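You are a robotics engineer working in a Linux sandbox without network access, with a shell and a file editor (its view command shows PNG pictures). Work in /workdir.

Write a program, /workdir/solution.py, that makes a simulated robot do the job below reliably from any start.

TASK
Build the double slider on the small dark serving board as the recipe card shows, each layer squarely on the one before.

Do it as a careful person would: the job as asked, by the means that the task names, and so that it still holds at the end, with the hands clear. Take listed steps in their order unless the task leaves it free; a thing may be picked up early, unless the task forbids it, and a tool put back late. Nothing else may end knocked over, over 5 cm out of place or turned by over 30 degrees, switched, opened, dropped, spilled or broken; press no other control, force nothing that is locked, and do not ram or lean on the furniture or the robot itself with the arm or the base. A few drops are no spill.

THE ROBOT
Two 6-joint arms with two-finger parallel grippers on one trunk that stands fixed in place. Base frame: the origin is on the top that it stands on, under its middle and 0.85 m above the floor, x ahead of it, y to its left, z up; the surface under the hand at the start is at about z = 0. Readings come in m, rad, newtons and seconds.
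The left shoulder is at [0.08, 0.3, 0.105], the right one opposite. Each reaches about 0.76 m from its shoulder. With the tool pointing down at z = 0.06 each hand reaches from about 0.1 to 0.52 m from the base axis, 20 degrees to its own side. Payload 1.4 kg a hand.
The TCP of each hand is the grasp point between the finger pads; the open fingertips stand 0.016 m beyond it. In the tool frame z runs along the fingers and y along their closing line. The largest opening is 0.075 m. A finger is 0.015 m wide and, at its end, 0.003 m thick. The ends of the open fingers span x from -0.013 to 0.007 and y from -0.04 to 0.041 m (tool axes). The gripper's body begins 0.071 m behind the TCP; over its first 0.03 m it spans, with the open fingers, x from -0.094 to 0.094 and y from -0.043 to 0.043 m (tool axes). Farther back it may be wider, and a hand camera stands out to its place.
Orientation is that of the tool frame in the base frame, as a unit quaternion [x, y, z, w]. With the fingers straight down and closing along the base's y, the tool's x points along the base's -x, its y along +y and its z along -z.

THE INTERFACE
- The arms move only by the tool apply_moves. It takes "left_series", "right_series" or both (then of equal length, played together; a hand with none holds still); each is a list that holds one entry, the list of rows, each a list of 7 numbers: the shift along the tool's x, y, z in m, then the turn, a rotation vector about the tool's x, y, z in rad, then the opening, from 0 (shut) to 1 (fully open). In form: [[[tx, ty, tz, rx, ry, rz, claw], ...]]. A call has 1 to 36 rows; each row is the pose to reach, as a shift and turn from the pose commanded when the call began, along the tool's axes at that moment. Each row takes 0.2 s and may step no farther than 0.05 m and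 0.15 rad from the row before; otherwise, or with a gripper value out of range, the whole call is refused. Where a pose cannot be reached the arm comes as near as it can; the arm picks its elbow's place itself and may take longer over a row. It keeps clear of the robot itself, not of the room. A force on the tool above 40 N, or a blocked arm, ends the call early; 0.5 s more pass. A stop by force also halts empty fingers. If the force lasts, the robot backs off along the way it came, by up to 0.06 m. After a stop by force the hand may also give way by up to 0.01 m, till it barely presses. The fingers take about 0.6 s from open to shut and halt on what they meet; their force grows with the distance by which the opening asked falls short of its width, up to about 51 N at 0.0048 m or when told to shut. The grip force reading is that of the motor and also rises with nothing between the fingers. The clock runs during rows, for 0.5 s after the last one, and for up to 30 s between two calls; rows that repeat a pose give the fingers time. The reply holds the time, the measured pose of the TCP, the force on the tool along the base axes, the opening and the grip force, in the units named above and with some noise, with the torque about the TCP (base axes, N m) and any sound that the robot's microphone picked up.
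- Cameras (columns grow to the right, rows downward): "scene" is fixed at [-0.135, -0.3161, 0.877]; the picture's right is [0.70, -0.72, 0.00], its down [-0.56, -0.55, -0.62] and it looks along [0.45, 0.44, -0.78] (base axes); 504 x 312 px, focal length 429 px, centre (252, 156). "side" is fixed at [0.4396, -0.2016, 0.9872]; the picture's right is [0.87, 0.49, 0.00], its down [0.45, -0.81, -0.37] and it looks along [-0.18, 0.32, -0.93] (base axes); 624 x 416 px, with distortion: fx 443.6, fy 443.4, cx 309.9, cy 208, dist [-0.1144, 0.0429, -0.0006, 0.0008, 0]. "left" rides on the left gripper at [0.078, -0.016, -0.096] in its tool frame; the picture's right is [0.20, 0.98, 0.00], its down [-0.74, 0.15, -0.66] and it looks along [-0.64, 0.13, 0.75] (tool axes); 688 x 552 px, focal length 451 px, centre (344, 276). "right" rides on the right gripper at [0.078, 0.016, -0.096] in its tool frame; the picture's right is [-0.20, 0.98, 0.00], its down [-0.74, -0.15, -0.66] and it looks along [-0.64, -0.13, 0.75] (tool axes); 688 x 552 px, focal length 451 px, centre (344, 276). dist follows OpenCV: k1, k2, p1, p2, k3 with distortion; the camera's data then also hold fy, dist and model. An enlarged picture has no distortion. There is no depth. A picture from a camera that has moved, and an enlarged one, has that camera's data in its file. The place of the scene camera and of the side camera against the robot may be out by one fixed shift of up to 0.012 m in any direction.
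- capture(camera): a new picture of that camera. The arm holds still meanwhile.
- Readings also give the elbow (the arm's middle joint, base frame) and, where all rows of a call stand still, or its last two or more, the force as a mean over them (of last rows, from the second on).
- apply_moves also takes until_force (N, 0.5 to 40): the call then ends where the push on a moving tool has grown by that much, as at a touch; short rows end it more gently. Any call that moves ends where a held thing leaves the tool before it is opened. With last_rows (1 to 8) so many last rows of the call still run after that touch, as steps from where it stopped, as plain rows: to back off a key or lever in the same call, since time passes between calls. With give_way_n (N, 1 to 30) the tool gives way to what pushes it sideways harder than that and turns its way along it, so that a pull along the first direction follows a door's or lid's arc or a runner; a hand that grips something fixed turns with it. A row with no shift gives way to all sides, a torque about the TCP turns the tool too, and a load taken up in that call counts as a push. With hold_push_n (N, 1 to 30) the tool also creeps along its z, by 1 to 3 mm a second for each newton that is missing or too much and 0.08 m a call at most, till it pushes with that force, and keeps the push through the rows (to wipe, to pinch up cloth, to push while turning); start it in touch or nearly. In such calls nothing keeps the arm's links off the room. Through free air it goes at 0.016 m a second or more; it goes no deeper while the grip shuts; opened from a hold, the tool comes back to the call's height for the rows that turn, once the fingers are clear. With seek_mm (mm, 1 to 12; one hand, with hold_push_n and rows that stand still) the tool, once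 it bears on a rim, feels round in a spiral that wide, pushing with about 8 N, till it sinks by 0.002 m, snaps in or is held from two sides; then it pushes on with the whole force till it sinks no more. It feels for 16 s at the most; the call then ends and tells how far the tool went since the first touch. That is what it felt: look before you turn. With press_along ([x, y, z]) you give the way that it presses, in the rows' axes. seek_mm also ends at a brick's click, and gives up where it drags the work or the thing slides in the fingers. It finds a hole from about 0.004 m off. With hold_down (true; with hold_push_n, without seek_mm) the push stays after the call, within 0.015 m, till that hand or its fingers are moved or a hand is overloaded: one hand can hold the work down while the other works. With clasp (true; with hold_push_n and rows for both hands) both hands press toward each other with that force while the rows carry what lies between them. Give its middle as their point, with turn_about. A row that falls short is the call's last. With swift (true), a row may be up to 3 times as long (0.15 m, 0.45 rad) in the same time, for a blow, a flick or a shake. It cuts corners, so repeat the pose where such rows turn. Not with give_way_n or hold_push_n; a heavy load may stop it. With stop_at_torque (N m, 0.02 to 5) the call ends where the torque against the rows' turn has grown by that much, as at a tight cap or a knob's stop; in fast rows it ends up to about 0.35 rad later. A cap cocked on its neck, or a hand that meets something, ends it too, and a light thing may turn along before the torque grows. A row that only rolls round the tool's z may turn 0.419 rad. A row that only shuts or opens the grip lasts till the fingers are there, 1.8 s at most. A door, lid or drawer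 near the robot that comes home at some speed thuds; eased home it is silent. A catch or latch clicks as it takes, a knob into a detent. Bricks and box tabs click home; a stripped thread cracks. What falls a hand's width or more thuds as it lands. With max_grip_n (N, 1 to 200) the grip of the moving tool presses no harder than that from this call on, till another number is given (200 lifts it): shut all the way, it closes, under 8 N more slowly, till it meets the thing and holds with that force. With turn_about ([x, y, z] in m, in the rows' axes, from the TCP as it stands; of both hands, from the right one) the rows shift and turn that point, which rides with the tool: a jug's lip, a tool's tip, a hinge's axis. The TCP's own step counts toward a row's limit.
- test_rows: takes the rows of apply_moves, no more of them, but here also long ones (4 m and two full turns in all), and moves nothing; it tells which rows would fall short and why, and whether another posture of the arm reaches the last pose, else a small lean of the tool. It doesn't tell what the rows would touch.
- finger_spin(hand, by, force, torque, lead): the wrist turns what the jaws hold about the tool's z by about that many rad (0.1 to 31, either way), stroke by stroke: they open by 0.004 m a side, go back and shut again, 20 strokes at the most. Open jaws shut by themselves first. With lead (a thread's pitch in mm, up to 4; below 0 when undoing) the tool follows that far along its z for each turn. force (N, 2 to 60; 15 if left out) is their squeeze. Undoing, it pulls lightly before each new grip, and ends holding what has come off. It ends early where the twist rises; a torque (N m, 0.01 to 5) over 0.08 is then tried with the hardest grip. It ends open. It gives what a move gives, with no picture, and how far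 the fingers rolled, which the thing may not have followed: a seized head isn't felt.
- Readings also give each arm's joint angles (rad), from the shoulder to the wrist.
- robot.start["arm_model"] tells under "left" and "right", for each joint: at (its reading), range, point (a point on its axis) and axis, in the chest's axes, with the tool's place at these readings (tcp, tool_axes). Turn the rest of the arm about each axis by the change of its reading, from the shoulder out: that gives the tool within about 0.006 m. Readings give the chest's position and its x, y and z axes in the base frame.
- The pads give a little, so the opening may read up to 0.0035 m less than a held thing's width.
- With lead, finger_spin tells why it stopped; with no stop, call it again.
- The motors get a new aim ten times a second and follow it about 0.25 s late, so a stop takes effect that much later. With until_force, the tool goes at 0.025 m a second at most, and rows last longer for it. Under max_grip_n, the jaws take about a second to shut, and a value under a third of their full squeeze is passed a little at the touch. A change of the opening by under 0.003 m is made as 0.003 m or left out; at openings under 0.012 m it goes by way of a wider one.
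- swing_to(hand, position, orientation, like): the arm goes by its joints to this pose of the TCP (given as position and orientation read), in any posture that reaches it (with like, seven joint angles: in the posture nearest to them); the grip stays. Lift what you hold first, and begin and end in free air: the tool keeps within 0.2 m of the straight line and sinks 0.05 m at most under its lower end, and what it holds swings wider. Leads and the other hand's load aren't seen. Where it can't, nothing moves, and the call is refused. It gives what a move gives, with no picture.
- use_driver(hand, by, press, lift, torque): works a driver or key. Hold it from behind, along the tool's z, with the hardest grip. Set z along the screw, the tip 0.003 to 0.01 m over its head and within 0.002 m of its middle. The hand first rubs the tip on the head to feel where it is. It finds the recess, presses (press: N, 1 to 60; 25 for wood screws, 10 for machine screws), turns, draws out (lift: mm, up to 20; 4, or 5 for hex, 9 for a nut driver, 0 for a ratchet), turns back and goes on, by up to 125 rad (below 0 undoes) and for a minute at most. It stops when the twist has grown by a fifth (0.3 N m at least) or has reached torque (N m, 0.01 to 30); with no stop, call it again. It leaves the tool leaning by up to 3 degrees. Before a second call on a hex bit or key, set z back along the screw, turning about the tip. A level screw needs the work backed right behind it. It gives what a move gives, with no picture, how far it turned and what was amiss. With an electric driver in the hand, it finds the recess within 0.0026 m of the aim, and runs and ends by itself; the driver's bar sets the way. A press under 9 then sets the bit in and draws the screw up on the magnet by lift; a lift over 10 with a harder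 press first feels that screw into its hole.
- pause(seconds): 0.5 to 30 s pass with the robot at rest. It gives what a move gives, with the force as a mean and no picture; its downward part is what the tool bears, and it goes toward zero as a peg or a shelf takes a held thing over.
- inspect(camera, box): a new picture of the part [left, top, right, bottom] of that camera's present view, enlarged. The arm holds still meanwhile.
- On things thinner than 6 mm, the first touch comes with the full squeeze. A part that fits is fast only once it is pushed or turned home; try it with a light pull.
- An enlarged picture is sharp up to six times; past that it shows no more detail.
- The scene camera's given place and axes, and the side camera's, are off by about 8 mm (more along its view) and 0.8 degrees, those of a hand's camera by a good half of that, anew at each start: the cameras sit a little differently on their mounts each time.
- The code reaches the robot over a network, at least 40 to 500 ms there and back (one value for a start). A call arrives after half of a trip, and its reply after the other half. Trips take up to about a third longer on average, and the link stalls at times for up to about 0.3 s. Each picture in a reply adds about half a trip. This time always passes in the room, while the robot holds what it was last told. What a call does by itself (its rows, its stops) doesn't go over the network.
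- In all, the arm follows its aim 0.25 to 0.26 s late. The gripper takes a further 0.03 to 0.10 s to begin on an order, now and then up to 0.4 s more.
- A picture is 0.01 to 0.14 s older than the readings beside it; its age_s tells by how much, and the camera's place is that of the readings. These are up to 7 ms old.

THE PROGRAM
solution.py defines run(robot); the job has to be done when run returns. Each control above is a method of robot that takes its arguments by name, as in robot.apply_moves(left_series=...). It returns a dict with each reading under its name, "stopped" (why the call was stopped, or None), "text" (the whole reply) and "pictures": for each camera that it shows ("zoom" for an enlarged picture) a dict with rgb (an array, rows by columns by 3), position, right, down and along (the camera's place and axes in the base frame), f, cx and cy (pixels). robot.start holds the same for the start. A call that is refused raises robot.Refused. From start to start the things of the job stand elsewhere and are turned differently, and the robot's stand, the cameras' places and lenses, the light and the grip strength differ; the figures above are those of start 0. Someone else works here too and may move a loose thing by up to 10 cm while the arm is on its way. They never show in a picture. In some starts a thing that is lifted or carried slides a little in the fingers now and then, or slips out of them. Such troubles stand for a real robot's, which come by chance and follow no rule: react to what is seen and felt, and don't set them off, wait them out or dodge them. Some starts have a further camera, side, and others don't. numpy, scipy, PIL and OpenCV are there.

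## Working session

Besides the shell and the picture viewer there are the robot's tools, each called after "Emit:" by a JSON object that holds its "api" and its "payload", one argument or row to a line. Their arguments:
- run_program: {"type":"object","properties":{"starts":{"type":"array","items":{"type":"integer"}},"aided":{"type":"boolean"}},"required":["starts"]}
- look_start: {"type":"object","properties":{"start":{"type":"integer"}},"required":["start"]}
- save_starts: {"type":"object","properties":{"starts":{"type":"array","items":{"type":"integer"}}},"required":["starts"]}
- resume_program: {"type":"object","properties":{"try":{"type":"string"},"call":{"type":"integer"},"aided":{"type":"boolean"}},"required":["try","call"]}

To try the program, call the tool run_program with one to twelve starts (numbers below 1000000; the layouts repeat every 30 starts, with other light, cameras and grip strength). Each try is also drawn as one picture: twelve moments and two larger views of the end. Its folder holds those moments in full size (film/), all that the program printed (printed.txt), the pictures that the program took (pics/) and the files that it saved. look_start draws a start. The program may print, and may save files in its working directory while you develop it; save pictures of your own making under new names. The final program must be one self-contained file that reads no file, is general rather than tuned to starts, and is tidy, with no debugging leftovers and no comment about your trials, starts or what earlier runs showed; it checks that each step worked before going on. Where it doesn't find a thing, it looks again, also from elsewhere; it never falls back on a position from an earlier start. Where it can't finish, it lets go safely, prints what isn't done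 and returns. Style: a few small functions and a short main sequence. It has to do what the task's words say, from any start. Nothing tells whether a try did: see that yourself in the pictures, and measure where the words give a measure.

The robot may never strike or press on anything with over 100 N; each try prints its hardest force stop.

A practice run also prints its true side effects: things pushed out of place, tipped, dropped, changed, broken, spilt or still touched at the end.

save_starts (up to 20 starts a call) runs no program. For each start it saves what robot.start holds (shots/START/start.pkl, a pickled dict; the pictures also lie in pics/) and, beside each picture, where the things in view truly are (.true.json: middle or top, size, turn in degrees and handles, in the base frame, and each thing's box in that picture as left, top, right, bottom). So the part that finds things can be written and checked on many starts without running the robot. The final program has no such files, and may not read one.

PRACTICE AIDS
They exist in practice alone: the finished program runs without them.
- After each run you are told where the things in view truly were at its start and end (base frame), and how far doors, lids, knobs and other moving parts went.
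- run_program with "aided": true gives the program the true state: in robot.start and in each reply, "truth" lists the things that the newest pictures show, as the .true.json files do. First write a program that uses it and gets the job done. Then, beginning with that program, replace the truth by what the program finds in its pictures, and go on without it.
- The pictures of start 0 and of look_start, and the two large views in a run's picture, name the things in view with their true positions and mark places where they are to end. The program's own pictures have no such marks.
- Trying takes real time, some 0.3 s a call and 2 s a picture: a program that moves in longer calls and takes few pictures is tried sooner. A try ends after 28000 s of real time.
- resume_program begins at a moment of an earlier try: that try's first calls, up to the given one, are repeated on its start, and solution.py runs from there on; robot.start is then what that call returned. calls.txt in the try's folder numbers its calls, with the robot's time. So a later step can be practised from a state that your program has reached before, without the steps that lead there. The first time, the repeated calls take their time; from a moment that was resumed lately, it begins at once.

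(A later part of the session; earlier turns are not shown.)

```bash
cd /workdir/dev; cat p1_shapes.py p2_arm.py
```

```text
"""Builds the double slider on the serving board, one checked layer at a time.

The fixed cameras only tell where to look. Each hand camera is calibrated on its own fingers, and
every picture then refines both the arm's errors and the places of the things from their outlines.
"""
from collections import namedtuple
from contextlib import suppress
from itertools import product

import cv2
import numpy as np
from scipy.spatial.transform import Rotation

RECIPE = ("heel", "lettuce", "tomato", "patty", "cheddar", "patty", "cheddar", "crown")

# rings: the shape as rounded rectangles (height, half x, half y, corner radius), in metres
# colours: ranges of hue and chroma, first of its body, then of its glossy fringe
# rough: how far its outline may stray from that shape
# tips: height of the fingertips over its underside in a grip; grip: the opening that holds it
# slack: how far off the stack's axis it may lie without being set right
Kind = namedtuple("Kind", "rings colours rough tips grip slack", defaults=(0, 0, .007))


def disc(*profile):
    return [(z, radius, radius, radius) for z, radius in profile]


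def plate(half, corner, thickness):
    return [(0, half, half, corner), (thickness, half, half, corner)]


KINDS = {
    "tray": Kind([(.005, .082, .092, .009), (.0105, .085, .095, .012), (.012, .084, .094, .011)],
                 [], .0003),
    "board": Kind([(0, .063, .063, .003), (.002, .065, .065, .004), (.018, .065, .065, .004),
                   (.02, .063, .063, .003)], [(15, 55, .15, .8)], .0003),
    "heel": Kind(disc((.0157, .0284)), [(64, 102, .1, .55)], .0005, .004, .051, .015),
    "crown": Kind(disc((.001, .028), (.0067, .0287), (.0154, .0257), (.023, .0174), (.026, .006)),
                  [(48, 84, .5, 1.3), (40, 66, .22, .9)], .0005, .0025, .049),
    "patty": Kind(disc((0, .026), (.004, .0287), (.007, .0288), (.012, .026)),
                  [(5, 45, .12, .65)], .0015, .0025, .051),
    "tomato": Kind(disc((0, .0267), (.008, .0267)), [(0, 42, .65, 3), (-20, 8, .3, 3)], .0005, .002, .046),
    "cheddar": Kind(plate(.0267, .001, .002), [(54, 88, .55, 3)], .0007, .0045, .022, .006),
    "lettuce": Kind(plate(.0318, .026, .002), [(98, 135, .3, 3)], .0012, .0045, .020, .004),
}
LIMP = ("cheddar", "lettuce")
ON_RIBS = LIMP + ("tomato",)
UNMISTAKABLE = ("lettuce", "tomato")
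LOOKS_LIKE = {"crown": "cheddar", "cheddar": "cheddar"}
TRAY_FLOOR, TRAY_RIBS = .004, .012
GRIP_FORCE, FOLD_FORCE = 3.5, 10


class GiveUp(Exception):
    """The job cannot be carried on."""


class OutOfReach(Exception):
    """This arm cannot get there with this grip."""


def turn(yaw):
    c, s = np.cos(yaw), np.sin(yaw)
    return np.array([[c, -s, 0], [s, c, 0], [0, 0, 1]])


def wrap(angle):
    return (angle + np.pi) % (2 * np.pi) - np.pi


def surface_points(rings, count=48):
    angles = (np.arange(count) + .5) * 2 * np.pi / count
    c, s = np.cos(angles), np.sin(angles)
    return np.vstack([np.c_[np.sign(c) * (x - r) + r * c, np.sign(s) * (y - r) + r * s, np.full(count, z)]
                      for z, x, y, r in rings])


SURFACE = {name: surface_points(kind.rings) for name, kind in KINDS.items()}
HALF = {name: np.max(kind.rings, axis=0)[1:] for name, kind in KINDS.items()}
HEIGHT = {name: kind.rings[-1][0] for name, kind in KINDS.items()}


def distance_outside(name, points):
    """Signed distance of points, given in a thing's own axes, from its outline seen from above."""
    corner = HALF[name][2]
    over = np.abs(points[..., :2]) - HALF[name][:2] + corner
    return np.linalg.norm(np.maximum(over, 0), axis=-1) + np.minimum(over.max(-1), 0) - corner


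class Belief:
    """Joint Gaussian estimate of the arms' errors and the things' places."""

    def __init__(self):
        self.mean, self.cov = np.zeros(0), np.zeros((0, 0))

    def add(self, count):
        self.mean, self.cov = np.pad(self.mean, (0, count)), np.pad(self.cov, (0, count))
        return slice(len(self.mean) - count, len(self.mean))

    def reset(self, slot, values, sigma):
        self.mean[slot] = values
        self.cov[slot, :] = self.cov[:, slot] = 0
        self.loosen(slot, sigma)

    def loosen(self, slot, sigma):
        self.cov[slot, slot] += np.diag(np.square(sigma))

    def state(self):
        return self.mean.copy(), self.cov.copy()

    def restore(self, state):
        self.mean, self.cov = state[0].copy(), state[1].copy()


class Thing:
    """Something to track: x, y, z and yaw of its underside, relative to what carries it."""

    def __init__(self, belief, name):
        self.belief, self.name, self.slot = belief, name, belief.add(4)
        self.carrier, self.squeezed_to, self.ever_seen, self.lost, self.grips = None, None, False, True, 0
        belief.loosen(self.slot, [1] * 4)

    def frame(self, mean=None):
        mean = self.belief.mean if mean is None else mean
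        origin, axes = self.carrier.frame(mean) if self.carrier else (np.zeros(3), np.eye(3))
        return origin + axes @ mean[self.slot][:3], axes @ turn(mean[self.slot][3])

    def put(self, position, yaw, sigma, carrier=None, squeezed_to=None):
        origin, axes = carrier.frame() if carrier else (np.zeros(3), np.eye(3))
        self.carrier, self.squeezed_to, self.lost = carrier, squeezed_to, False
        local = [*(position - origin) @ axes, yaw - np.arctan2(axes[1, 0], axes[0, 0])]
        self.belief.reset(self.slot, local, sigma)

    def deformed(self, points):
        """Between the fingers a thing gets narrower, and a limp one folds up like a tent."""
        if not self.squeezed_to or self.name == "tomato":
            return points
        full = 2 * HALF[self.name][1]
        width = min(self.squeezed_to, full)
        ridge = (self.name in LIMP) * .45 * np.sqrt(full ** 2 - width ** 2)
        return points * [1, width / full, 1] + np.outer(ridge * np.cos(np.pi * points[:, 1] / full), [0, 0, 1])

    def drift(self):
        """How far it may shift between two looks. A folded slice rocks in the fingers, but keeps its place."""
        if not self.squeezed_to:
            return .0003, .0003, 0, .003
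        return (0, 0, 0, .02) if self.name in LIMP else (.0025, .0005, .0012, .03)

    def roughness(self):
        """How far its outline may stray from its shape. Each further fold creases a slice more."""
        if self.squeezed_to:
            return max(KINDS[self.name].rough, .0012)
        return KINDS[self.name].rough + .001 * (self.name in LIMP) * min(self.grips, 2)

    def outside(self, points):
        origin, axes = self.frame()
        return distance_outside(self.name, (points - origin) @ axes)

    @property
    def position(self):
        return self.frame()[0]

    @property
    def yaw(self):
        return np.arctan2(*self.frame()[1][1::-1, 0])

    @property
    def top(self):
        return self.position[2] + HEIGHT[self.name]


# ---------------------------------------------------------------- arms

JOINTS = [0, 1, 3, 4, 5, 6]
FULL_OPENING = .075
FINGERTIP = np.array([-.001, 0, .016])
HAND = np.array([(x, side * y, -.08) for x, y in ((.094, 0), (.094, .022), (0, .05), (-.05, .045), (-.05, 0))
                 for side in (1, -1)])
JOINT_PLAY = np.array([6, 18, 16, 11, 11, 9]) * 1e-3
ELBOW, LEAST_BEND = 2, .95
JOINT_ERROR = np.array([12, 12, 18, 65, 30, 40]) * 1e-3

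# the place between the fingertips, the way the hand faces and how far the fingers lean that way
Pose = namedtuple("Pose", "tip yaw lean")


def tool_axes(yaw, lean):
    return Rotation.from_euler("ZY", [yaw, -lean]).as_matrix() * [-1, 1, -1]


def hand_outline(pose):
    return pose.tip + (HAND - FINGERTIP) @ tool_axes(pose.yaw, pose.lean).T


def shifted(pose, back=0.0, height=None):
    tip = pose.tip - back * turn(pose.yaw)[:, 0]
    return pose._replace(tip=tip if height is None else np.r_[tip[:2], height])


class Arm:
    """One arm: kinematics with estimated joint offsets, and moves that allow for joint friction."""

    def __init__(self, robot, side, belief):
        self.robot, self.side, self.belief = robot, side, belief
        model, chest = robot.start["arm_model"][side], np.array(robot.start["chest position"])
        self.home, self.limits, self.pivots, self.hinges = (
            np.array(model[key])[JOINTS] for key in ("at", "range", "point", "axis"))
        self.pivots, self.tcp = self.pivots + chest, np.array(model["tcp"]) + chest
        self.hinges /= np.linalg.norm(self.hinges, axis=1)[:, None]
        self.axes = Rotation.from_matrix(np.transpose(model["tool_axes"])).as_matrix()
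        self.slot, self.opening, self.level, self.caution = belief.add(9), FULL_OPENING, np.eye(3), 0
        self.read(robot.start)
        self.aim, self.lead = self.joints, np.array([-JOINT_PLAY, JOINT_PLAY])
        self.blur(JOINT_ERROR, .004)

    def blur(self, joint_sigma, shift_sigma):
        """Makes the joint offsets and the place of the tool less certain."""
        spread = np.diag(np.r_[joint_sigma * np.ones(6), [shift_sigma] * 3])
        spread[6:, :6] = -self.chain(self.joints)[2][:3] * joint_sigma
        self.belief.cov[self.slot, self.slot] += spread @ spread.T

    def read(self, reply):
        axes = Rotation.from_quat(reply[self.side + "_orientation"]).as_matrix()
        coarse = np.array(reply[self.side + "_joint angles"])[JOINTS]
        self.joints = self.solve(np.array(reply[self.side + "_position"]), axes, coarse)
        self.width = reply[self.side + "_grip_width"]

    def chain(self, joints):
        """The TCP's position, axes and Jacobian at these joint angles."""
        shift, axes, pivots, hinges = np.zeros(3), np.eye(3), [], []
        turns = Rotation.from_rotvec(self.hinges * (joints - self.home)[:, None]).as_matrix()
        for pivot, hinge, step in zip(self.pivots, self.hinges, turns):
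            pivots.append(axes @ pivot + shift)
            hinges.append(axes @ hinge)
            shift, axes = pivots[-1] - axes @ step @ pivot, axes @ step
        tcp = axes @ self.tcp + shift
        return tcp, axes @ self.axes, np.hstack([np.cross(hinges, tcp - pivots), hinges]).T

    def solve(self, tcp, axes, joints):
        for _ in range(25):
            now, now_axes, jacobian = self.chain(joints)
            error = np.r_[tcp - now, Rotation.from_matrix(axes @ now_axes.T).as_rotvec()]
            if np.abs(error).max() < 2e-5:
                break
            step = np.linalg.solve(jacobian.T @ jacobian + 1e-5 * np.eye(6), jacobian.T @ error)
            joints = joints + step / max(1, np.abs(step).max() / .4)
        return joints

    def tool(self, mean=None):
        """Where the TCP truly is, and its axes."""
        error = (self.belief.mean if mean is None else mean)[self.slot]
        tcp, axes, _ = self.chain(self.joints + error[:6])
        return tcp + error[6:], axes

    def frame(self, mean=None):
        """Axes at the fingertips that were level when the hand last gripped."""
        tcp, axes = self.tool(mean)
        return tcp + axes @ FINGERTIP, axes @ self.level

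    @property
    def pose(self):
        tcp, axes = self.tool()
        yaw = np.arctan2(-axes[0, 1], axes[1, 1])
        return Pose(tcp + axes @ FINGERTIP, yaw, np.arcsin(axes[:, 2] @ turn(yaw)[:, 0]))

    def bearing(self, point):
        return np.arctan2(*(point - self.pivots[0])[1::-1])

    def joints_for(self, pose, near):
        error, axes = self.belief.mean[self.slot], tool_axes(pose.yaw, pose.lean)
        return self.solve(pose.tip - axes @ FINGERTIP - error[6:], axes, near + error[:6]) - error[:6]

    def clearance(self, outline):
        """How far the hand stays from the trunk and from the arms' bases."""
        posts = np.array([(0, 0), self.pivots[0, :2], self.pivots[0, :2] * [1, -1]])
        return np.linalg.norm(outline[:, None, :2] - posts, axis=-1).min() - .07

    def reaches(self, pose):
        """The elbow must stay bent, and the hand clear both where it is and where the motors take it to be."""
        bearing = self.bearing(pose.tip)
        guess = self.home + self.hinges[:, 2] * [bearing, 0, 0, 0, 0, wrap(pose.yaw - bearing)]
        joints = self.joints_for(pose, guess)
        tcp, axes, _ = self.chain(joints)
        return self.clearance(hand_outline(pose)) > -.01 and self.clearance(tcp + HAND @ axes.T) > self.caution \
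            and np.all(np.abs(joints - self.limits.mean(1)) < np.ptp(self.limits, axis=1) / 2 - .08) \
            and joints[ELBOW] > LEAST_BEND

    def track(self, poses, stride):
        """Joint angles along eased straight lines through the poses, without those that overstretch the arm."""
        path, start = [self.joints], self.pose
        for end in poses:
            swing = wrap(self.bearing(end.tip) - self.bearing(start.tip))
            swing += wrap(end.yaw - self.bearing(end.tip)) - wrap(start.yaw - self.bearing(start.tip))
            count = max(np.linalg.norm(end.tip - start.tip) / stride, abs(swing) / .07,
                        abs(end.lean - start.lean) / .05)
            for t in (1 - np.cos(np.linspace(0, np.pi, int(count) + 2)[1:])) / 2:
                pose = Pose(start.tip + t * (end.tip - start.tip), start.yaw + t * swing,
                            start.lean + t * (end.lean - start.lean))
                joints = self.joints_for(pose, path[-1])
                if joints[ELBOW] > LEAST_BEND - .25:
                    path.append(np.clip(joints, *(self.limits + [.03, -.03]).T))
            start = end
        return path[1:]

    def send(self, aims, opening, **options):
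        """Plays joint aims as rows, split up where they would be too long. Tells why it stopped."""
        steps, self.opening = [], opening
        for before, aim in zip([self.aim] + aims, aims):
            motion = self.chain(before)[2] @ (aim - before)
            parts = int(max(np.linalg.norm(motion[:3]) / .045, np.linalg.norm(motion[3:]) / .135)) + 1
            steps += list(np.linspace(before, aim, parts + 1)[1:])
        for first in range(0, len(steps), 36):
            origin, axes, _ = self.chain(self.aim)
            rows = []
            for self.aim in steps[first:first + 36]:
                tcp, goal, _ = self.chain(self.aim)
                rows.append([*(tcp - origin) @ axes, *Rotation.from_matrix(axes.T @ goal).as_rotvec(),
                             opening / FULL_OPENING])
            reply = self.robot.apply_moves(**{self.side + "_series": [np.array(rows).tolist()]}, **options)
            self.read(reply)
            if reply["stopped"]:
                self.aim = self.joints
                return reply["stopped"]
            if "out of reach" in reply["text"]:
                self.aim = self.joints + np.clip(self.aim - self.joints, *self.lead)
                self.caution = min(self.caution + .003, .015)
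                return "out of reach"
        return None

    def move(self, *poses, stride=.022, opening=None):
        """Leads each joint by what its friction holds back, and learns that lead as it goes."""
        at, lead, way, aims = self.joints, self.aim - self.joints, np.zeros(6), []
        for joints in self.track(poses, stride):
            moving = np.abs(joints - at) > .0012
            way = np.where(moving, np.sign(joints - at), way)
            lead = np.where(moving, np.where(way > 0, self.lead[1], self.lead[0]), lead)
            at = np.where(moving, joints, at)
            aims.append(at + lead)
        opening = self.opening if opening is None else opening
        stopped = self.send(aims + aims[-1:] * 3, opening)
        if not stopped:
            missed = np.clip(at - self.joints, -.006, .006)
            self.lead += .3 * missed * np.array([way < 0, way > 0])
        return stopped

    def settle(self, pose, **options):
        for _ in range(3):
            stopped = self.move(pose, **options)
            if stopped or np.linalg.norm(self.pose.tip - pose.tip) < .0012:
                break
        return stopped

    def touch_down(self):
        """Sinks in short steps until the fingertips rest lightly on something. False if nothing is there."""
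        heights = [self.pose.tip[2]]
        step = np.linalg.solve(self.chain(self.joints)[2], [0, 0, -.0012, 0, 0, 0])
        aim = np.where(np.abs(step) > .0004, self.joints + np.where(step > 0, self.lead[1], self.lead[0]), self.aim)
        for count in range(1, 17):
            self.send([aim + count * step], self.opening)
            heights.append(self.pose.tip[2])
            if count > 2 and heights[-3] - heights[-1] < .0008:
                note("   touch", np.array(heights) * 1e3, LOG[-1][2][self.side + "_wrist_force"][2])
                return True
        return False

    def fingers(self, opening, force=GRIP_FORCE):
        """Gently sets the opening, and waits until the fingers have come to rest."""
        for _ in range(4):
            before = self.width
            self.send([self.aim] * 3, opening, max_grip_n=force)
            if min(abs(self.width - before) / .0006, abs(self.width - opening) / .0015) < 1:
                break
```

```bash
cd /workdir/dev; cat p3_see.py
```

```text
# ---------------------------------------------------------------- pictures

# the side view of a finger in the tool's axes; y counts outward from its inner face
FINGER = np.array([(-.0432, 0, -.035), (-.0263, 0, -.01), (-.0065, 0, .016), (.0055, 0, .016),
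                   (.0055, .0028, .016), (.006, .0058, -.004), (.0072, .0094, -.02), (.007, .0184, -.04)])
FINGER_ROOT = np.array([(.012, 0, -.065), (.012, .04, -.06), (-.05, 0, -.06)])
GRIPPER_ROW = 455
CAMERA_MOUNT = {"left": ((.0783, -.0164, -.0967), (-.5999, -.4882, 1.3035)),
                "right": ((.0782, .0162, -.0961), (-.515, -.6331, 1.6895))}
CELL = .002
TABLE = np.stack(np.meshgrid(np.arange(-.06, .68, CELL), np.arange(-.6, .6, CELL), indexing="ij"), -1)


def ramp(value, low, high):
    return np.clip((value - low) / (high - low), 0, 1)


def smooth(image, sigma):
    return cv2.GaussianBlur(image, (0, 0), sigma)


def sample(image, pixels, border=cv2.BORDER_REPLICATE):
    pixels = np.clip(pixels, -1e4, 1e4).astype(np.float32)
    return cv2.remap(image, pixels[..., 0], pixels[..., 1], cv2.INTER_LINEAR, borderMode=border)


def blank_out(mask, pixels, margin):
    hull = cv2.convexHull(np.clip(pixels, -1e4, 1e4).astype(np.int32))
    cv2.fillConvexPoly(mask, hull, 0)
    cv2.polylines(mask, [hull], True, 0, 2 * margin)


def given_camera(picture):
    axes = np.transpose([picture[key] for key in ("right", "down", "along")])
    return np.array(picture["position"]), Rotation.from_matrix(axes).as_matrix()


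class View:
    """A picture with its camera. Hue and chroma come from channel ratios, which shade hardly changes."""

    def __init__(self, picture, hand=None):
        self.rgb, self.hand, self.given = smooth(picture["rgb"].astype(np.float32), .8), hand, given_camera(picture)
        self.focal = np.array([picture["f"], picture.get("fy", picture["f"])])
        self.centre = np.array([picture["cx"], picture["cy"]]) - .5
        self.distortion, self.reach = picture.get("dist"), .46 if hand else 3
        log = np.log(self.rgb + 8)
        red, yellow = log[..., 0] - log[..., 1], log[..., 1] - log[..., 2]
        grey = (np.hypot(red, yellow) < .25) & (np.abs(self.rgb.max(-1) - 145) < 100)
        if grey.mean() > .02:
            red, yellow = red - np.median(red[grey]), yellow - np.median(yellow[grey])
        self.hue, self.chroma, self.light = np.degrees(np.arctan2(yellow, red)), np.hypot(red, yellow), log.mean(-1)
        self.free = np.pad(np.ones(np.subtract(self.light.shape, 8), np.uint8), 4)
        self.off_board, self.maps = np.ones_like(self.free), {}

    def camera(self, mean=None):
        if not self.hand:
            return self.given
        (tcp, axes), (offset, turned) = self.hand.arm.tool(mean), self.hand.mount
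        return tcp + axes @ offset, axes @ turned

    def project(self, points, camera):
        local = (points - camera[0]) @ camera[1]
        ray = local[..., :2] / np.maximum(local[..., 2:], 1e-3)
        if self.distortion is not None:
            square = np.minimum(np.square(ray).sum(-1, keepdims=True), 1.5)
            ray = ray * (1 + self.distortion[0] * square + self.distortion[1] * square ** 2)
        return ray * self.focal + self.centre

    def speckle(self):
        xx, yy, xy = (cv2.Sobel(smooth(np.log(self.rgb.mean(-1) + 20), 3), -1, *order)
                      for order in ((2, 0), (0, 2), (1, 1)))
        return ramp(smooth(np.abs(np.abs(xx + yy) / 2 - np.hypot((xx - yy) / 2, xy)), 4), .0014, .0028)

    def within(self, first, last, low, high):
        if (first, last) not in self.maps:
            self.maps[first, last] = ramp(np.minimum(self.hue - first, last - self.hue), -5, 5) \
                * ramp(self.chroma, .6 * low, 1.4 * low) * ramp(self.chroma, 1.15 * high, .85 * high)
        return self.maps[first, last]

    def likeness(self, name):
        """How much each pixel looks like the thing. On the board only its speckle tells a patty."""
        if name not in self.maps:
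            if name == "tray":
                self.maps[name] = .9 * self.light - self.chroma
            elif name == "speckle":
                self.maps[name] = self.speckle()
            else:
                self.maps[name] = self.within(*KINDS[name].colours[0])
        if name == "patty" and not self.off_board.all():
            return self.maps[name] * np.maximum(self.off_board, self.likeness("speckle"))
        return self.maps[name]


class HandCamera:
    """A hand camera. It learns where it sits from the outlines of the fingers in its first pictures."""

    def __init__(self, arm):
        self.arm, self.finger_views = arm, []
        offset, turned = CAMERA_MOUNT[arm.side]
        self.nominal = self.mount = np.array(offset), Rotation.from_rotvec(turned).as_matrix()
        self.last_place, axes, _ = arm.chain(arm.joints)
        position, given_axes = given_camera(arm.robot.start["pictures"][arm.side])
        self.tool_in_camera = (self.last_place - position) @ given_axes, given_axes.T @ axes

    def capture(self, empty):
        arm = self.arm
        view = View(arm.robot.capture(camera=arm.side)["pictures"][arm.side], self)
        place = view.given[0] + view.given[1] @ self.tool_in_camera[0]
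        arm.joints = arm.solve(place, view.given[1] @ self.tool_in_camera[1], arm.joints)
        share = min(1, .3 + np.linalg.norm(place - self.last_place) / .15)
        arm.blur(.004 * share, .0012 * share)
        self.last_place = place
        if empty and len(self.finger_views) < 5:
            self.finger_views.append((view, arm.width))
            before, self.mount = self.mount, self.find_mount()
            arm.blur(0, np.linalg.norm(self.mount[0] - before[0]))
        finger = np.vstack([FINGER, FINGER_ROOT]) + [0, arm.width / 2, 0]
        for side in (1, -1):
            blank_out(view.free, view.project(finger * [1, side, 1], self.mount), 6)
        view.free[GRIPPER_ROW:] = 0
        return view

    def find_mount(self):
        offset, turned = self.nominal
        along = np.tile(np.diff(FINGER, axis=0), (6, 1))
        edge = np.tile(FINGER[:-1], (6, 1)) + along * np.linspace(.1, .9, 6).repeat(len(FINGER) - 1)[:, None]
        for span, count, blur in ((.013, 27, 2.), (.0015, 13, 1.), (.0003, 7, .8)):
            steps = np.linspace(-span, span, count)
            trials, score = offset + np.stack(np.meshgrid(steps, steps, steps), -1).reshape(-1, 1, 3), 0
            for (view, width), side in product(self.finger_views, ([1, 1, 1], [1, -1, 1])):
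                image = smooth(np.sqrt(view.rgb + 4), blur)
                points, ahead = ((p + [0, width / 2, 0]) * side for p in (edge, edge + .01 * along))
                normal = (view.project(ahead, self.nominal) - view.project(points, self.nominal))[:, ::-1]
                normal *= [blur, -blur] / np.linalg.norm(normal, axis=1)[:, None]
                pixels = view.project(points, (trials, turned))
                contrast = np.abs(sample(image, pixels + normal) - sample(image, pixels - normal)).mean(-1)
                score = score + np.tanh(contrast / .7).sum(1)
            offset = trials[np.argmax(score), 0]
        return offset, turned


def silhouette(view, thing, camera):
    """Evenly spaced points of the thing's outline in the view: own axes, pixels and outward normals."""
    origin, axes = thing.frame()
    points = SURFACE[thing.name]
    pixels = view.project(origin + points @ axes.T, camera)
    hull = cv2.convexHull(pixels.astype(np.float32), returnPoints=False)[:, 0]
    hull = np.r_[hull, hull[0]]
    length = np.r_[0, np.cumsum(np.linalg.norm(np.diff(pixels[hull], axis=0), axis=1))]
    stops = np.linspace(0, length[-1], int(np.clip(length[-1] / 7, 24, 160)), endpoint=False)
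    points = thing.deformed(np.stack([np.interp(stops, length, points[hull, k]) for k in range(3)], 1))
    pixels = view.project(origin + points @ axes.T, camera)
    tangent = np.roll(pixels, -1, 0) - np.roll(pixels, 1, 0)
    return points, pixels, tangent[:, ::-1] * [1, -1] / (np.linalg.norm(tangent, axis=1)[:, None] + 1e-9)


def in_front(view, thing, camera):
    origin, axes = thing.frame()
    depth = (origin + SURFACE[thing.name] @ axes.T - camera[0]) @ camera[1][:, 2]
    return depth.min() > .02 and np.linalg.norm(origin - camera[0]) < view.reach


def find_edges(view, name, pixels, normals, reach):
    """Searches along each normal for the place where the thing's colour ends."""
    steps = np.arange(-reach - 4, reach + 5)
    lines = pixels[:, None] + normals[:, None] * steps[:, None]
    rgb, like = sample(view.rgb, lines), sample(view.likeness(name), lines)
    for fringe in KINDS[name].colours[1:]:
        telling = sample(view.off_board | (name == "tomato"), lines)
        like = np.maximum(like, sample(view.within(*fringe), lines) * telling)
    if name == "board":
        like = like * (.7 + .3 * ramp(sample(view.chroma, lines), .2, .42))
    drop = np.clip((like[:, :-8] + like[:, 1:-7] - like[:, 7:-1] - like[:, 8:]) / 2, 0, 1)
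    slope = np.linalg.norm(rgb[:, 2:] - rgb[:, :-2], axis=-1)
    if name == "board":  # its mirror image in the glossy table fades out without a sharp edge
        drop *= ramp(slope[:, 3:-3] / (rgb[:, 4:-4].mean(-1) + 8), .04, .14)
    rows, best = np.arange(len(rgb)), np.argmax(drop * np.sqrt(slope[:, 3:-3]), axis=1)
    before, peak, after = (slope[rows, best + k] for k in (2, 3, 4))
    fine = np.clip(.5 * (before - after) / np.minimum(before - 2 * peak + after, -1e-6), -1, 1)
    return drop[rows, best] > .3, steps[best + 4] + fine


Trace = namedtuple("Trace", "thing points pixels normals noise shown")
# the share of the visible outline that has an edge, and the share of the outline that is visible
Support = namedtuple("Support", "fit cover", defaults=(0, 0))


def trace(view, things, wanted, reach):
    """The edges found around the visible part of each wanted thing's outline."""
    camera, free, traces = view.camera(), view.free.copy(), []
    outlines = {thing: silhouette(view, thing, camera) for thing in things if in_front(view, thing, camera)}
    for thing in sorted(outlines, key=lambda t: (not t.squeezed_to, t.name == "tray", -t.top - .003 * bool(t.grips))):
        (points, pixels, normals), clear = outlines[thing], free.copy()
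        for other in outlines:
            if other is not thing and other.name == LOOKS_LIKE.get(thing.name):
                blank_out(clear, outlines[other][1], 6)
        shown = sample(clear, pixels[None], cv2.BORDER_CONSTANT)[0] > 0
        blank_out(free, pixels, 6)
        if thing in wanted and shown.sum() >= 8:
            noise = max(1., thing.roughness() * view.focal[0] / np.linalg.norm(thing.position - camera[0]))
            found, gap = find_edges(view, thing.name, pixels[shown], normals[shown], max(reach, int(1.5 * noise)))
            edges = pixels[shown] + normals[shown] * gap[:, None]
            traces.append(Trace(thing, points[shown][found], edges[found], normals[shown][found], noise, shown))
    return traces


def misfits(view, traces, mean):
    camera, gaps = view.camera(mean), []
    for t in traces:
        origin, axes = t.thing.frame(mean)
        gaps.append(((view.project(origin + t.points @ axes.T, camera) - t.pixels) * t.normals).sum(1))
    return gaps


def align(view, belief, things, wanted):
    """Fits the arm's errors and the wanted things' places to the picture; gives each thing's Support."""
    prior, weight = belief.mean.copy(), np.linalg.inv(belief.cov)
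    for reach in (36, 24, 14, 9, 7):
        traces = trace(view, things, wanted, reach)
        if not traces:
            belief.mean = prior
            return {}
        owners = {view.hand.arm} | {owner for t in traces for owner in (t.thing, t.thing.carrier) if owner}
        noise = np.concatenate([np.full(len(t.points), t.noise) for t in traces])
        gaps = np.concatenate(misfits(view, traces, belief.mean))
        jacobian, step = np.zeros((len(gaps), len(prior))), np.zeros(len(prior))
        for k in np.concatenate([np.r_[owner.slot] for owner in owners]):
            nudged = belief.mean + 1e-6 * (np.arange(len(prior)) == k)
            jacobian[:, k] = (np.concatenate(misfits(view, traces, nudged)) - gaps) / 1e-6
        for scale in (reach / 2, reach / 4, reach / 7):
            trust = 1 / (1 + np.square((gaps + jacobian @ step) / np.maximum(scale, noise))) / np.square(2.5 * noise)
            hessian = weight + jacobian.T @ (jacobian * trust[:, None])
            step = -np.linalg.solve(hessian, weight @ (belief.mean - prior) + jacobian.T @ (trust * gaps))
        belief.mean = belief.mean + step
    belief.cov = np.linalg.inv(hessian)
    return {t.thing: Support((np.abs(gaps) < 1.2 + 1.5 * t.noise).sum() / t.shown.sum(), t.shown.mean())
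            for t, gaps in zip(traces, misfits(view, traces, belief.mean))}


def ribbing(view, tray):
    """How clearly the tray shows ribs that run along its length."""
    origin, axes = tray.frame()
    steps = np.arange(-.07, .07, .001)
    plane = np.stack(np.meshgrid(steps, steps, [TRAY_RIBS], indexing="ij"), -1)[:, :, 0]
    pixels = view.project(origin + plane @ axes.T, view.camera())
    bare = cv2.erode(sample(view.free * (view.chroma < .35), pixels, cv2.BORDER_CONSTANT), np.ones((7, 7)))
    across, along = (np.sum(np.abs(slope) * bare) for slope in np.gradient(sample(view.light, pixels)))
    return ramp((across - along) / (bare.sum() + 300), .02, .045)


def filling(view, thing):
    """The share of the thing's outline that is filled with its colour."""
    pixels = silhouette(view, thing, view.camera())[1]
    inside = pixels.mean(0) + np.array([.3, .55, .8])[:, None, None] * (pixels - pixels.mean(0))
    free = sample(view.free, inside, cv2.BORDER_CONSTANT)
    return (sample(view.likeness(thing.name), inside) * free).sum() / max(free.sum(), 1)


Candidate = namedtuple("Candidate", "score name position yaw")


def candidates(view, name, height, free):
    """Places at that height where the picture, seen from above, has the thing's colour in its shape."""
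    camera, rise = view.camera(), HEIGHT[name] * (.5 if name == "crown" else .8)
    near = np.abs(TABLE - camera[0][:2]) < view.reach
    plane = TABLE[near[:, 0, 0]][:, near[0, :, 1]]
    plane = np.dstack([plane, np.full(plane.shape[:2], height + rise)])
    pixels = view.project(plane, camera)
    valid = sample(free.astype(np.float32), pixels, cv2.BORDER_CONSTANT)
    valid *= np.linalg.norm(plane - camera[0], axis=-1) < view.reach
    like = sample(smooth(view.likeness(name), 1), pixels) * valid
    span = int(np.hypot(*HALF[name][:2]) / CELL) + 8
    cells = np.stack(np.meshgrid(*[np.arange(-span, span + 1) * CELL] * 2, [0], indexing="ij"), -1)[:, :, 0]
    found = []
    for yaw in np.radians(np.arange(0, {"tray": 180, "board": 90, "cheddar": 90, "lettuce": 90}.get(name, 1), 9)):
        distance, means, cover = distance_outside(name, cells @ turn(yaw)), [], 1
        for band in ((distance > -.03) & (distance < -.001), (distance > .003) & (distance < .012)):
            seen, total = (cv2.filter2D(image, -1, band / band.sum(), borderType=0) for image in (valid, like))
            means, cover = means + [total / (seen + .01)], np.minimum(cover, seen)
        score = (means[0] - means[1]) * ramp(cover, .1, .7)
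        peaks = np.argwhere((score > .35) & (score == cv2.dilate(score, np.ones((21, 21)))))
        found += [Candidate(score[i, j], name, plane[i, j] - [0, 0, rise], yaw) for i, j in peaks]
    return found


def distinct(found, spacing):
    """The best candidates, without those that repeat a better one."""
    kept = []
    for new in sorted(found, key=lambda c: -c.score):
        if not any(np.linalg.norm(new.position - old.position) < spacing
                   and (new.name != "tray" or np.cos(2 * (new.yaw - old.yaw)) > -.7) for old in kept):
            kept.append(new)
    return kept
```

```bash
cd /workdir/dev; cat p4_job.py; cat final.py
```

```text
# ---------------------------------------------------------------- the scene

class Scene:
    """All that is known about the things, kept up to date by looking."""

    def __init__(self, robot):
        self.robot, self.belief = robot, Belief()
        self.arms = [Arm(robot, side, self.belief) for side in ("left", "right")]
        self.cameras = {arm: HandCamera(arm) for arm in self.arms}
        self.board = Thing(self.belief, "board")
        self.foods = [Thing(self.belief, name) for name in RECIPE]
        self.trays = [Thing(self.belief, "tray") for _ in range(2)]
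        self.stack, self.glimpses, self.busy = [], {}, None
        self.taken = self.taken_at = self.gripped = None

    def known(self):
        return [t for t in [self.board] + self.foods + self.trays
                if not (t.lost or t.carrier is self.board and self.board.lost)]

    def held(self):
        return next((food for food in self.known() if food.squeezed_to), None)

    def stack_top(self):
        return (self.stack[-1] if self.stack else self.board).top

    def stack_axis(self):
        return (self.stack[0] if self.stack else self.board).position[:2]

    def over_stack(self, point):
        return not self.board.lost and np.linalg.norm(point[:2] - self.stack_axis()) < .035

    def travel_height(self):
        return max([.05] + [food.top + .022 for food in self.foods if food.carrier is self.board])

    def tray_under(self, point):
        return next((tray for tray in self.trays if not tray.lost and tray.outside(point) < 0), None)

    def floor_at(self, point):
        if not self.board.lost and self.board.outside(point) < 0:
            return HEIGHT["board"]
        return TRAY_FLOOR if self.tray_under(point) or any(tray.lost for tray in self.trays) else 0

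    def look(self, arm):
        """Takes a picture, follows the known things in it and searches it for the lost ones."""
        view = self.cameras[arm].capture(empty=not self.held())
        for thing in set(self.known()) - set(self.stack):
            self.belief.loosen(thing.slot, thing.drift())
        before, held = self.belief.state(), self.held()
        filled = held and filling(view, held)
        note("    fill", float(filled or 0))
        support = self.follow(view, self.known())
        first = dict(support)
        gone = [t for t, s in support.items() if s.fit < .4 and s.cover > .35 and t not in self.stack + [held]
                and np.linalg.norm(t.position - view.camera()[0]) < .3]
        if held and filled + support.get(held, Support()).fit < (.4 if held.name in LIMP else .8):
            gone.append(held)
        if gone:
            self.belief.restore(before)
            for thing in gone:
                thing.lost = True
            support = self.follow(view, self.known())
        for group in ([self.board], self.foods, self.trays):
            support.update(self.search(view, group))
        debug(self, view, support, {t: first.get(t, Support()) for t in gone})
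        return support

    def follow(self, view, wanted):
        view.off_board[:] = 1
        if not self.board.lost and in_front(view, self.board, view.camera()):
            blank_out(view.off_board, silhouette(view, self.board, view.camera())[1], 3)
        return align(view, self.belief, self.known(), [t for t in wanted if t not in self.stack[:-1]])

    def sightings(self, view, name):
        """Where in the view a thing of that name may be, apart from the things already known."""
        free, camera = view.free.copy(), view.camera()
        for thing in self.known() * (name not in UNMISTAKABLE):
            if thing.name != "tray" and (thing is not self.board or name == "tray") and in_front(view, thing, camera):
                blank_out(free, silhouette(view, thing, camera)[1], 2)
        if name in ("tray", "board"):
            free[view.chroma > .85] = 0
            laid_out = [food.position for food in self.foods if not (food.lost or food.carrier)]
            found = [c for c in candidates(view, name, 0, free)
                     if name == "board" or any(np.linalg.norm(c.position - p) < .08 for p in laid_out)]
            return distinct(found, .05)[:4]
        found = candidates(view, name, TRAY_RIBS if name in ON_RIBS else TRAY_FLOOR, free)
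        if any(food.grips and food.lost for food in self.foods if food.name == name):
            found += [c for c in candidates(view, name, self.stack_top(), view.free) if self.over_stack(c.position)]
        return distinct(found, .03)[:4]

    def search(self, view, group):
        """Tries the sightings of lost things, best first, and keeps those whose outline fits."""
        support = {}
        found = [c for name in {t.name for t in group if t.lost} for c in self.sightings(view, name)]
        for sighting in sorted(found, key=lambda c: -c.score):
            lost = [t for t in group if t.lost and t.name == sighting.name]
            claimed = any(not t.lost and t not in self.stack and np.linalg.norm(t.position - sighting.position) < .03
                          for t in group)
            if not lost or claimed and sighting.name not in UNMISTAKABLE:
                continue
            thing = min(lost, key=lambda t: np.linalg.norm(t.position - sighting.position) if t.ever_seen else .12)
            before, carrier, outcomes = self.belief.state(), thing.carrier, []
            for yaw in sighting.yaw + np.pi / 2 * np.arange(2 if thing.name == "tray" else 1):
                self.suppose(view, thing, sighting.position, yaw)
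                fitted = self.follow(view, [thing]).get(thing, Support())
                merit = fitted.fit + (ribbing(view, thing) if thing.name == "tray" else 0)
                outcomes.append((merit, fitted, self.belief.state()))
                self.belief.restore(before)
            merit, best, state = max(outcomes, key=lambda outcome: outcome[0])
            note("    try", thing.name, sighting.score, sighting.position * 1e3, *["%.2f %.2f/%.2f" % (o[0], *o[1]) for o in outcomes])
            enough = .25 if merit > 1.7 else .33 if thing is self.board and merit > .85 else .45
            if best.fit > .68 and best.cover > enough:
                self.belief.restore(state)
                support[thing], thing.ever_seen = best, True
            else:
                thing.lost, thing.carrier = True, carrier
                if sighting.score > .5:
                    self.glimpses[thing.name] = sighting.position
        return support

    def suppose(self, view, thing, position, yaw):
        """Puts the thing where it was sighted, resting on whatever is there."""
        def at(level):
            ray = position - view.camera()[0]
            return position + ray * (level - position[2]) / ray[2]

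        height = 0
        if thing is self.board:
            yaw = thing.yaw + wrap(4 * (yaw - thing.yaw)) / 4
        elif thing.grips and self.over_stack(at(self.stack_top())):
            height = self.stack_top()
        elif thing.name != "tray":
            height = self.floor_at(position)
            height = TRAY_RIBS if height == TRAY_FLOOR and thing.name in ON_RIBS else height
        doubt = .004 if thing.grips else .0004 * (thing.name in RECIPE) + .0001
        thing.put(at(height), yaw, (.03, .03, doubt, .3), self.board if height > TRAY_RIBS else None)

    def hints(self, name):
        """Where the fixed cameras see something like the thing."""
        found = []
        for camera in sorted({"scene", "side"} & set(self.robot.start["pictures"])):
            found += self.sightings(View(self.robot.capture(camera=camera)["pictures"][camera]), name)
        return [c.position for c in distinct(found, .08)[:3]]

    def grasp(self, arm, food):
        """From now on the food rides with the hand. Closing has drawn it to the middle of the fingers."""
        self.taken, self.taken_at, now = food, arm.pose, arm.pose
        arm.level = arm.tool()[1].T @ turn(now.yaw)
        self.gripped = (food.position - now.tip) @ turn(now.yaw) * [1, 0, food.name not in LIMP]
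        food.put(now.tip + turn(now.yaw) @ self.gripped, now.yaw, [1e-4] * 4, arm, arm.width)
        food.grips += 1
        note("taken", self.belief.mean[food.slot] * 1e3, arm.width, self.foods.index(food))

    def offset_in_hand(self, food):
        """Where the food is from the fingertips. A small seeming slip is only its bulging in the grip."""
        slip = self.belief.mean[food.slot][:3] - self.gripped
        return self.gripped + slip * ramp(np.linalg.norm(slip), .003, .006)

    def lay_on_stack(self, food, place):
        food.put(np.r_[place[:2], self.stack_top()], food.yaw, (.007, .007, .001, .15), self.board)
        self.taken = None

    def use(self, arm):
        """Only one arm is out at a time; the other waits beside its base."""
        if self.busy not in (None, arm):
            self.withdraw(self.busy)
        if arm and self.busy is not arm and not self.cameras[arm].finger_views:
            self.withdraw(arm, 0)
        self.busy = arm

    def withdraw(self, arm, outward=.2):
        bearing = outward * np.sign(arm.pivots[0, 1])
        rest = Pose(np.r_[arm.pivots[0, :2] + .21 * turn(bearing)[:2, 0], .11], bearing, 0)
        for _ in range(3):
            self.travel(arm, rest)
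            if np.linalg.norm(arm.pose.tip - rest.tip) < .03:
                return

    def travel(self, arm, pose):
        """Up over everything, then across; farther out if the robot's own body is in the way."""
        high, now, stride = self.travel_height(), arm.pose, .018 if self.held() else .028
        way = [shifted(now, height=high)] * int(now.tip[2] < high - .004)
        if arm.move(*way, pose, stride=stride) == "out of reach" and min(arm.pose.tip[0], pose.tip[0]) < .2:
            detour = [p._replace(tip=np.r_[max(p.tip[0], .2), p.tip[1], max(p.tip[2], high)]) for p in (arm.pose, pose)]
            arm.move(*detour, pose, stride=stride)

    def survey(self, spot):
        """Looks at a spot with the nearest hand, or to either side of it with a hand that hides its own view."""
        if self.held():
            for aside in (.14, -.14):
                self.look_at(self.busy, spot + aside * turn(self.busy.bearing(spot))[:, 1])
        else:
            self.look_at(min(self.arms, key=lambda a: np.linalg.norm(a.pivots[0] - spot)), spot)

    def look_at(self, arm, spot):
        """Takes the picture from close to the arm's base, where nothing can be in the way."""
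        bearing, distance = arm.bearing(spot), np.linalg.norm((spot - arm.pivots[0])[:2])
        nearest = min(distance, np.clip(distance - .24, .19, .27))
        lean = np.clip(np.arctan2(distance - nearest + .07, .21) - .45, 0, .55)
        swings = [0] if lean else [0, -.4, .4, -.8, .8, -1.2, 1.2]
        for radius, swing in product(np.arange(nearest, .28, .015), swings):
            place = arm.pivots[0, :2] + radius * turn(bearing)[:2, 0]
            pose = Pose(np.r_[place, max(.11 + .06 * lean, self.travel_height())], bearing + swing, lean)
            if arm.reaches(pose):
                self.use(arm)
                self.travel(arm, pose)
                self.look(arm)
                return

    def spots(self, thing):
        if thing.ever_seen:
            yield thing.position
        yield from self.hints(thing.name)
        if self.held():
            return
        self.use(None)
        yield from self.hints(thing.name)
        for arm, distance, bearing in product(self.arms, (.25, .42), (.1, -.4, -.9, -1.3)):
            yield arm.pivots[0] + distance * turn(bearing * np.sign(arm.pivots[0, 1]))[:, 0]

    def locate(self, *alike):
        """Looks around until one of these things is found, and gives it. With a full hand it may give None."""
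        name, spots = alike[0].name, self.spots(alike[0])
        while all(thing.lost for thing in alike):
            spot = next(spots, None)
            if spot is None and self.held():
                return None
            if spot is None:
                raise GiveUp("I cannot find the " + name)
            note("survey", name, spot * 1e3)
            self.survey(spot)
            if name in self.glimpses and all(thing.lost for thing in alike):
                note("survey glimpse", self.glimpses[name] * 1e3)
                self.survey(self.glimpses.pop(name))
        return next(thing for thing in alike if not thing.lost)

    def locate_tray(self, food):
        """Looks from several places for the tray that the food may lie in."""
        for offset in ((0, 0, 0), (-.05, 0, 0), (0, -.06, 0), (0, .06, 0)):
            if self.floor_at(food.position) == TRAY_FLOOR and not self.tray_under(food.position):
                note("survey tray")
                self.survey(food.position + offset)


# ---------------------------------------------------------------- picking and placing

SIDESTEPS = np.linspace(-.004, .004, 33)


def approach_opening(food):
    return min(FULL_OPENING, 2 * HALF[food.name][0] + (.008 if food.name in LIMP else .013))


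def finger_room(scene, food, tips, yaw):
    """How far the open fingertips stay from the food, from other things and from the trays' rims."""
    half = approach_opening(food) / 2
    corners = tips[:, None] + np.array(list(product((-.007, .007), (-half - .002, half + .002), [0]))) @ turn(yaw).T
    rooms = [half - HALF[food.name][1] - np.abs((tips - food.position) @ turn(yaw)[:, 1])]
    for thing in scene.known():
        if thing is not food and thing.top > min(tips[0, 2], food.top) - .0015:
            outside = thing.outside(corners)
            rooms.append((np.abs(outside + .0017) - .0017 if thing.name == "tray" else outside).min(1) - .002)
    return np.min(rooms, axis=0)


def hand_is_clear(scene, pose):
    """Whether the gripper's body stays above the table and above all that is near it."""
    hand = hand_outline(pose)
    return hand[:, 2].min() > .02 and not any(np.any((thing.outside(hand) < .03) & (hand[:, 2] < thing.top + .015))
                                              for thing in scene.known())


def grip_poses(scene, arm, food, lean):
    """Ways to take the food, best first: a limp slice along the tray's ribs, a tomato across them."""
    position, bearing = food.position, arm.bearing(food.position)
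    floor = scene.stack_top() + .003 if scene.over_stack(position) else scene.floor_at(position)
    height = max(position[2] + KINDS[food.name].tips, floor + .0015)
    tray, yaws = scene.tray_under(position), bearing + np.radians(np.arange(-96, 97, 6))
    if food.name in LIMP:
        yaws = tray.yaw + np.array([0, np.pi]) if tray else food.yaw + np.arange(4) * np.pi / 2
    if food.name == "cheddar":
        yaws = yaws + wrap(4 * (food.yaw - yaws)) / 4
    ranked = []
    for yaw in yaws:
        tips = np.r_[position[:2], height + .006 * np.sin(lean)] + np.outer(SIDESTEPS, turn(yaw)[:, 1])
        room = finger_room(scene, food, tips, yaw) - .1 * np.abs(SIDESTEPS)
        pose = Pose(tips[room.argmax()], yaw, lean)
        cost = abs(wrap(yaw - bearing)) - 200 * room.max() - 100 * min(arm.clearance(hand_outline(pose)), .015)
        if tray and food.name == "tomato":
            cost += 2 * abs(np.cos(yaw - tray.yaw))
        ranked.append((cost, pose))
    return [pose for _, pose in sorted(ranked, key=lambda entry: entry[0])]


def plan(scene, food):
    """The arm and the most upright grip with which both the food and the stack are in reach."""
    high = scene.travel_height()
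    arms = sorted(scene.arms, key=lambda a: np.linalg.norm(a.pivots[0] - food.position))
    tilt = .15 * (food.name in LIMP)
    for leans, arm in product((np.arange(tilt, .46, .05), np.arange(.5, .76, .05)), arms):
        for lean in leans:
            over = Pose(np.r_[scene.stack_axis(), high], arm.bearing(scene.board.position), lean + tilt)
            if arm.reaches(over) and arm.reaches(shifted(over, -.015)):
                for pose in [p for p in grip_poses(scene, arm, food, lean) if hand_is_clear(scene, p)][:8]:
                    if arm.reaches(pose) and arm.reaches(shifted(pose, height=high)):
                        return arm, pose
    raise GiveUp("no arm reaches both the %s and the board" % food.name)


def first_in_reach(arm, poses, rise):
    for pose in poses:
        if arm.reaches(shifted(pose, height=pose.tip[2] + rise)):
            return pose
    raise OutOfReach


def standing_back(arm, pose, back, height):
    views = [shifted(pose, share * back, height) for share in (1, .6, .3, 0)]
    return next((view for view in views if arm.reaches(view)), views[-1])


def approach(scene, arm, aim, needed, back, hover, opening=None):
    """Closes in on the pose aim(), with a look after each move. False if something moved or is in the way."""
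    def unchanged(goal, slack):
        support = scene.look(arm)
        return not any(t.lost for t in needed) and any(t in support for t in needed if t is not scene.held()) \
            and np.linalg.norm(aim().tip - goal.tip) < slack and abs(wrap(aim().yaw - goal.yaw)) < .3

    goal = aim()
    scene.travel(arm, standing_back(arm, goal, back, max(scene.travel_height(), .06)))
    if opening is not None:
        arm.fingers(opening)
    if not unchanged(goal, .02):
        note("approach broken at a distance")
        return False
    for rise, stride, tries, tolerance in ((hover, .012, 4, .0012), (0, .006, 2, .002)):
        for _ in range(tries):
            goal = aim()
            arm.settle(shifted(goal, height=goal.tip[2] + rise), stride=stride)
            if not unchanged(goal, .008):
                note("approach broken", rise)
                return False
            miss = (arm.pose.tip - aim().tip - [0, 0, rise]) @ turn(goal.yaw)
            note("  miss", rise, miss * 1e3)
            if np.all(np.abs(miss) < [.0025, tolerance, .003 if rise else .002]):
                break
    note("arrived", (arm.pose.tip - aim().tip) * 1e3)
    return np.all(np.abs(miss) < [.005, .004, .003])


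def pick(scene, food):
    """Takes the food up. Gives the lean of the grip, or None if the food is not in the hand."""
    arm, pose = plan(scene, food)
    note("plan", food.name, arm.side, pose.lean, wrap(pose.yaw - arm.bearing(pose.tip)), arm.clearance(hand_outline(pose)))
    scene.use(arm)

    def aim():
        return min(grip_poses(scene, arm, food, pose.lean), key=lambda p: abs(wrap(p.yaw - pose.yaw)))

    if not approach(scene, arm, aim, [food], .035, food.top + .012 - pose.tip[2], approach_opening(food)):
        return None
    if food.name in LIMP and not arm.touch_down():
        note("no touch")
        return None
    now = arm.pose
    grip = max(KINDS[food.name].grip - .0035 * food.grips * (food.name in LIMP), .013)
    arm.fingers(grip, FOLD_FORCE if food.name in LIMP else GRIP_FORCE)
    if arm.width > grip + .008:
        note("too wide", arm.width)
        arm.fingers(approach_opening(food))
        return None
    scene.grasp(arm, food)
    above = shifted(now, height=max(scene.travel_height(), now.tip[2] + .025))
    arm.move(above, standing_back(arm, above, .03, above.tip[2]), stride=.008)
    scene.look(arm)
    note("held", scene.belief.mean[food.slot] * 1e3, arm.width)
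    return pose.lean if scene.held() else None


def place(scene, food, lean):
    """Lowers the held food to just above the stack's axis and lets go."""
    arm = scene.busy

    def aim():
        yaw, held = arm.bearing(scene.board.position), scene.offset_in_hand(food)
        tip = np.r_[scene.stack_axis(), scene.stack_top() + .002] - turn(yaw) @ held
        tip[2] = max(tip[2], scene.stack_top() + (.006 if food.name in LIMP else .002) + .006 * np.sin(lean))
        poses = [Pose(tip + [0, 0, .03 * more], yaw, lean + more) for more in np.arange(0, .36, .05)]
        return first_in_reach(arm, poses, .012)

    for _ in range(5):
        if not (scene.locate(scene.board) and scene.held()):
            return
        if approach(scene, arm, aim, [food, scene.board], .055, .012):
            note("release", scene.belief.mean[food.slot] * 1e3, arm.width, scene.foods.index(food))
            scene.lay_on_stack(food, food.position)
            arm.fingers(FULL_OPENING)
            review(scene, food)
            note("placed", scene.belief.mean[food.slot] * 1e3)
            return


def review(scene, food):
    """Rises clear of the stack and looks at how its top layer lies."""
    arm = scene.busy
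    above = shifted(arm.pose, height=food.top + .01)
    arm.move(above, standing_back(arm, above, .04, food.top + .02), stride=.01)
    scene.look(arm)


def nudge(scene, food):
    """Pushes a slice by its edge toward the stack's axis, with the shut fingertips."""
    arm, offset = scene.busy, food.position[:2] - scene.stack_axis()
    outward, yaw = np.r_[offset / np.linalg.norm(offset), 0], arm.bearing(food.position)
    edge = np.max(SURFACE[food.name] @ food.frame()[1].T @ outward) - .001
    finger = np.abs(outward @ turn(yaw)) @ [.0065, .003, 0]

    def beside(centre, distance):
        tip = np.r_[centre[:2], scene.stack_top() - .006] + outward * (distance + finger)
        return first_in_reach(arm, [Pose(tip, yaw, lean) for lean in np.arange(0, .76, .05)], .03)

    note("nudge", offset * 1e3, offset @ turn(yaw)[:2, :2] * 1e3)
    if approach(scene, arm, lambda: beside(food.position, edge + .008), [food, scene.board], .04, .016, opening=0):
        start, end = arm.pose, beside(scene.stack_axis(), max(edge - .002, HALF[scene.stack[-1].name][0] + .0025))
        arm.settle(start._replace(tip=end.tip), stride=.003)
        arm.move(start._replace(tip=end.tip + .006 * outward), stride=.004)
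        scene.lay_on_stack(food, scene.stack_axis() + offset / 4)
        review(scene, food)
        note("nudged", (food.position[:2] - scene.stack_axis()) * 1e3)


def put_back(scene):
    """If something may still be in the fingers, opens them just over the place where they took it."""
    arm, food, scene.taken = scene.busy, scene.taken, None
    if food and (food.lost or scene.held()):
        height = scene.taken_at.tip[2] + (.006 + HEIGHT[food.name] if food.lost else .003)
        scene.travel(arm, shifted(scene.taken_at, height=max(scene.travel_height(), height)))
        arm.move(shifted(scene.taken_at, height=height), stride=.008)
        arm.fingers(approach_opening(food))
        food.put(scene.taken_at.tip, food.yaw, [.01] * 4)
        food.lost = True


def bring_to_axis(scene, food):
    if food.name in LIMP and scene.over_stack(food.position):
        nudge(scene, food)
        return
    scene.locate_tray(food)
    lean = None if food.lost else pick(scene, food)
    if lean is not None:
        place(scene, food, lean)


def add_layer(scene, name):
    """Works on one layer until it is seen to lie on the stack's axis."""
    spare = [food for food in scene.foods if food.name == name and food not in scene.stack]
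    slack = KINDS[name].slack
    for arm in scene.arms:
        arm.caution = 0
    for _ in range(12):
        food = scene.locate(*([f for f in spare if f.grips] or spare))
        scene.locate(scene.board)
        if food.lost:
            continue
        miss = np.linalg.norm(food.position[:2] - scene.stack_axis())
        if miss < slack:
            scene.stack.append(food)
            note("stacked", scene.foods.index(food))
            return
        slack += .0015 * (miss < .02)
        with suppress(OutOfReach):
            bring_to_axis(scene, food)
        put_back(scene)
    raise GiveUp("the %s will not sit squarely on the stack" % name)


def run(robot):
    scene = Scene(robot)
    try:
        for name in RECIPE:
            add_layer(scene, name)
    except (GiveUp, robot.Refused) as reason:
        print("Not done: %s. Still to be stacked: %s." % (reason, ", ".join(RECIPE[len(scene.stack):])))
    put_back(scene)
    scene.use(None)
import re,ast
src=''.join(open(f).read() for f in('p1_shapes.py','p2_arm.py','p3_see.py','p4_job.py'))
L=[l for l in src.split('\n') if not re.match(r'\s*(note\(|debug\(|first = dict)',l)]
src='\n'.join(L).rstrip()+'\n'
tree=ast.parse(src)
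for i,l in enumerate(src.split('\n'),1):
    if len(l)>120: print('long',i,len(l),l.strip()[:70])
names=re.findall(r'[A-Za-z_]\w*',src)
for n in ast.walk(tree):
    nm=getattr(n,'name',None) if isinstance(n,(ast.FunctionDef,ast.ClassDef)) else n.id if isinstance(n,ast.Name) and isinstance(n.ctx,ast.Store) else n.attr if isinstance(n,ast.Attribute) and isinstance(n.ctx,ast.Store) else None
    if nm and names.count(nm)<2: print('unused',nm)
for n in ast.walk(tree):
    if isinstance(n,ast.FunctionDef) and n.end_lineno-n.lineno>26: print('big',n.name,n.end_lineno-n.lineno)
assert not re.search(r'\b(note|debug|LOG|truth)\b',src)
open('/workdir/solution.py','w').write(src); print(len(L),'lines')
```

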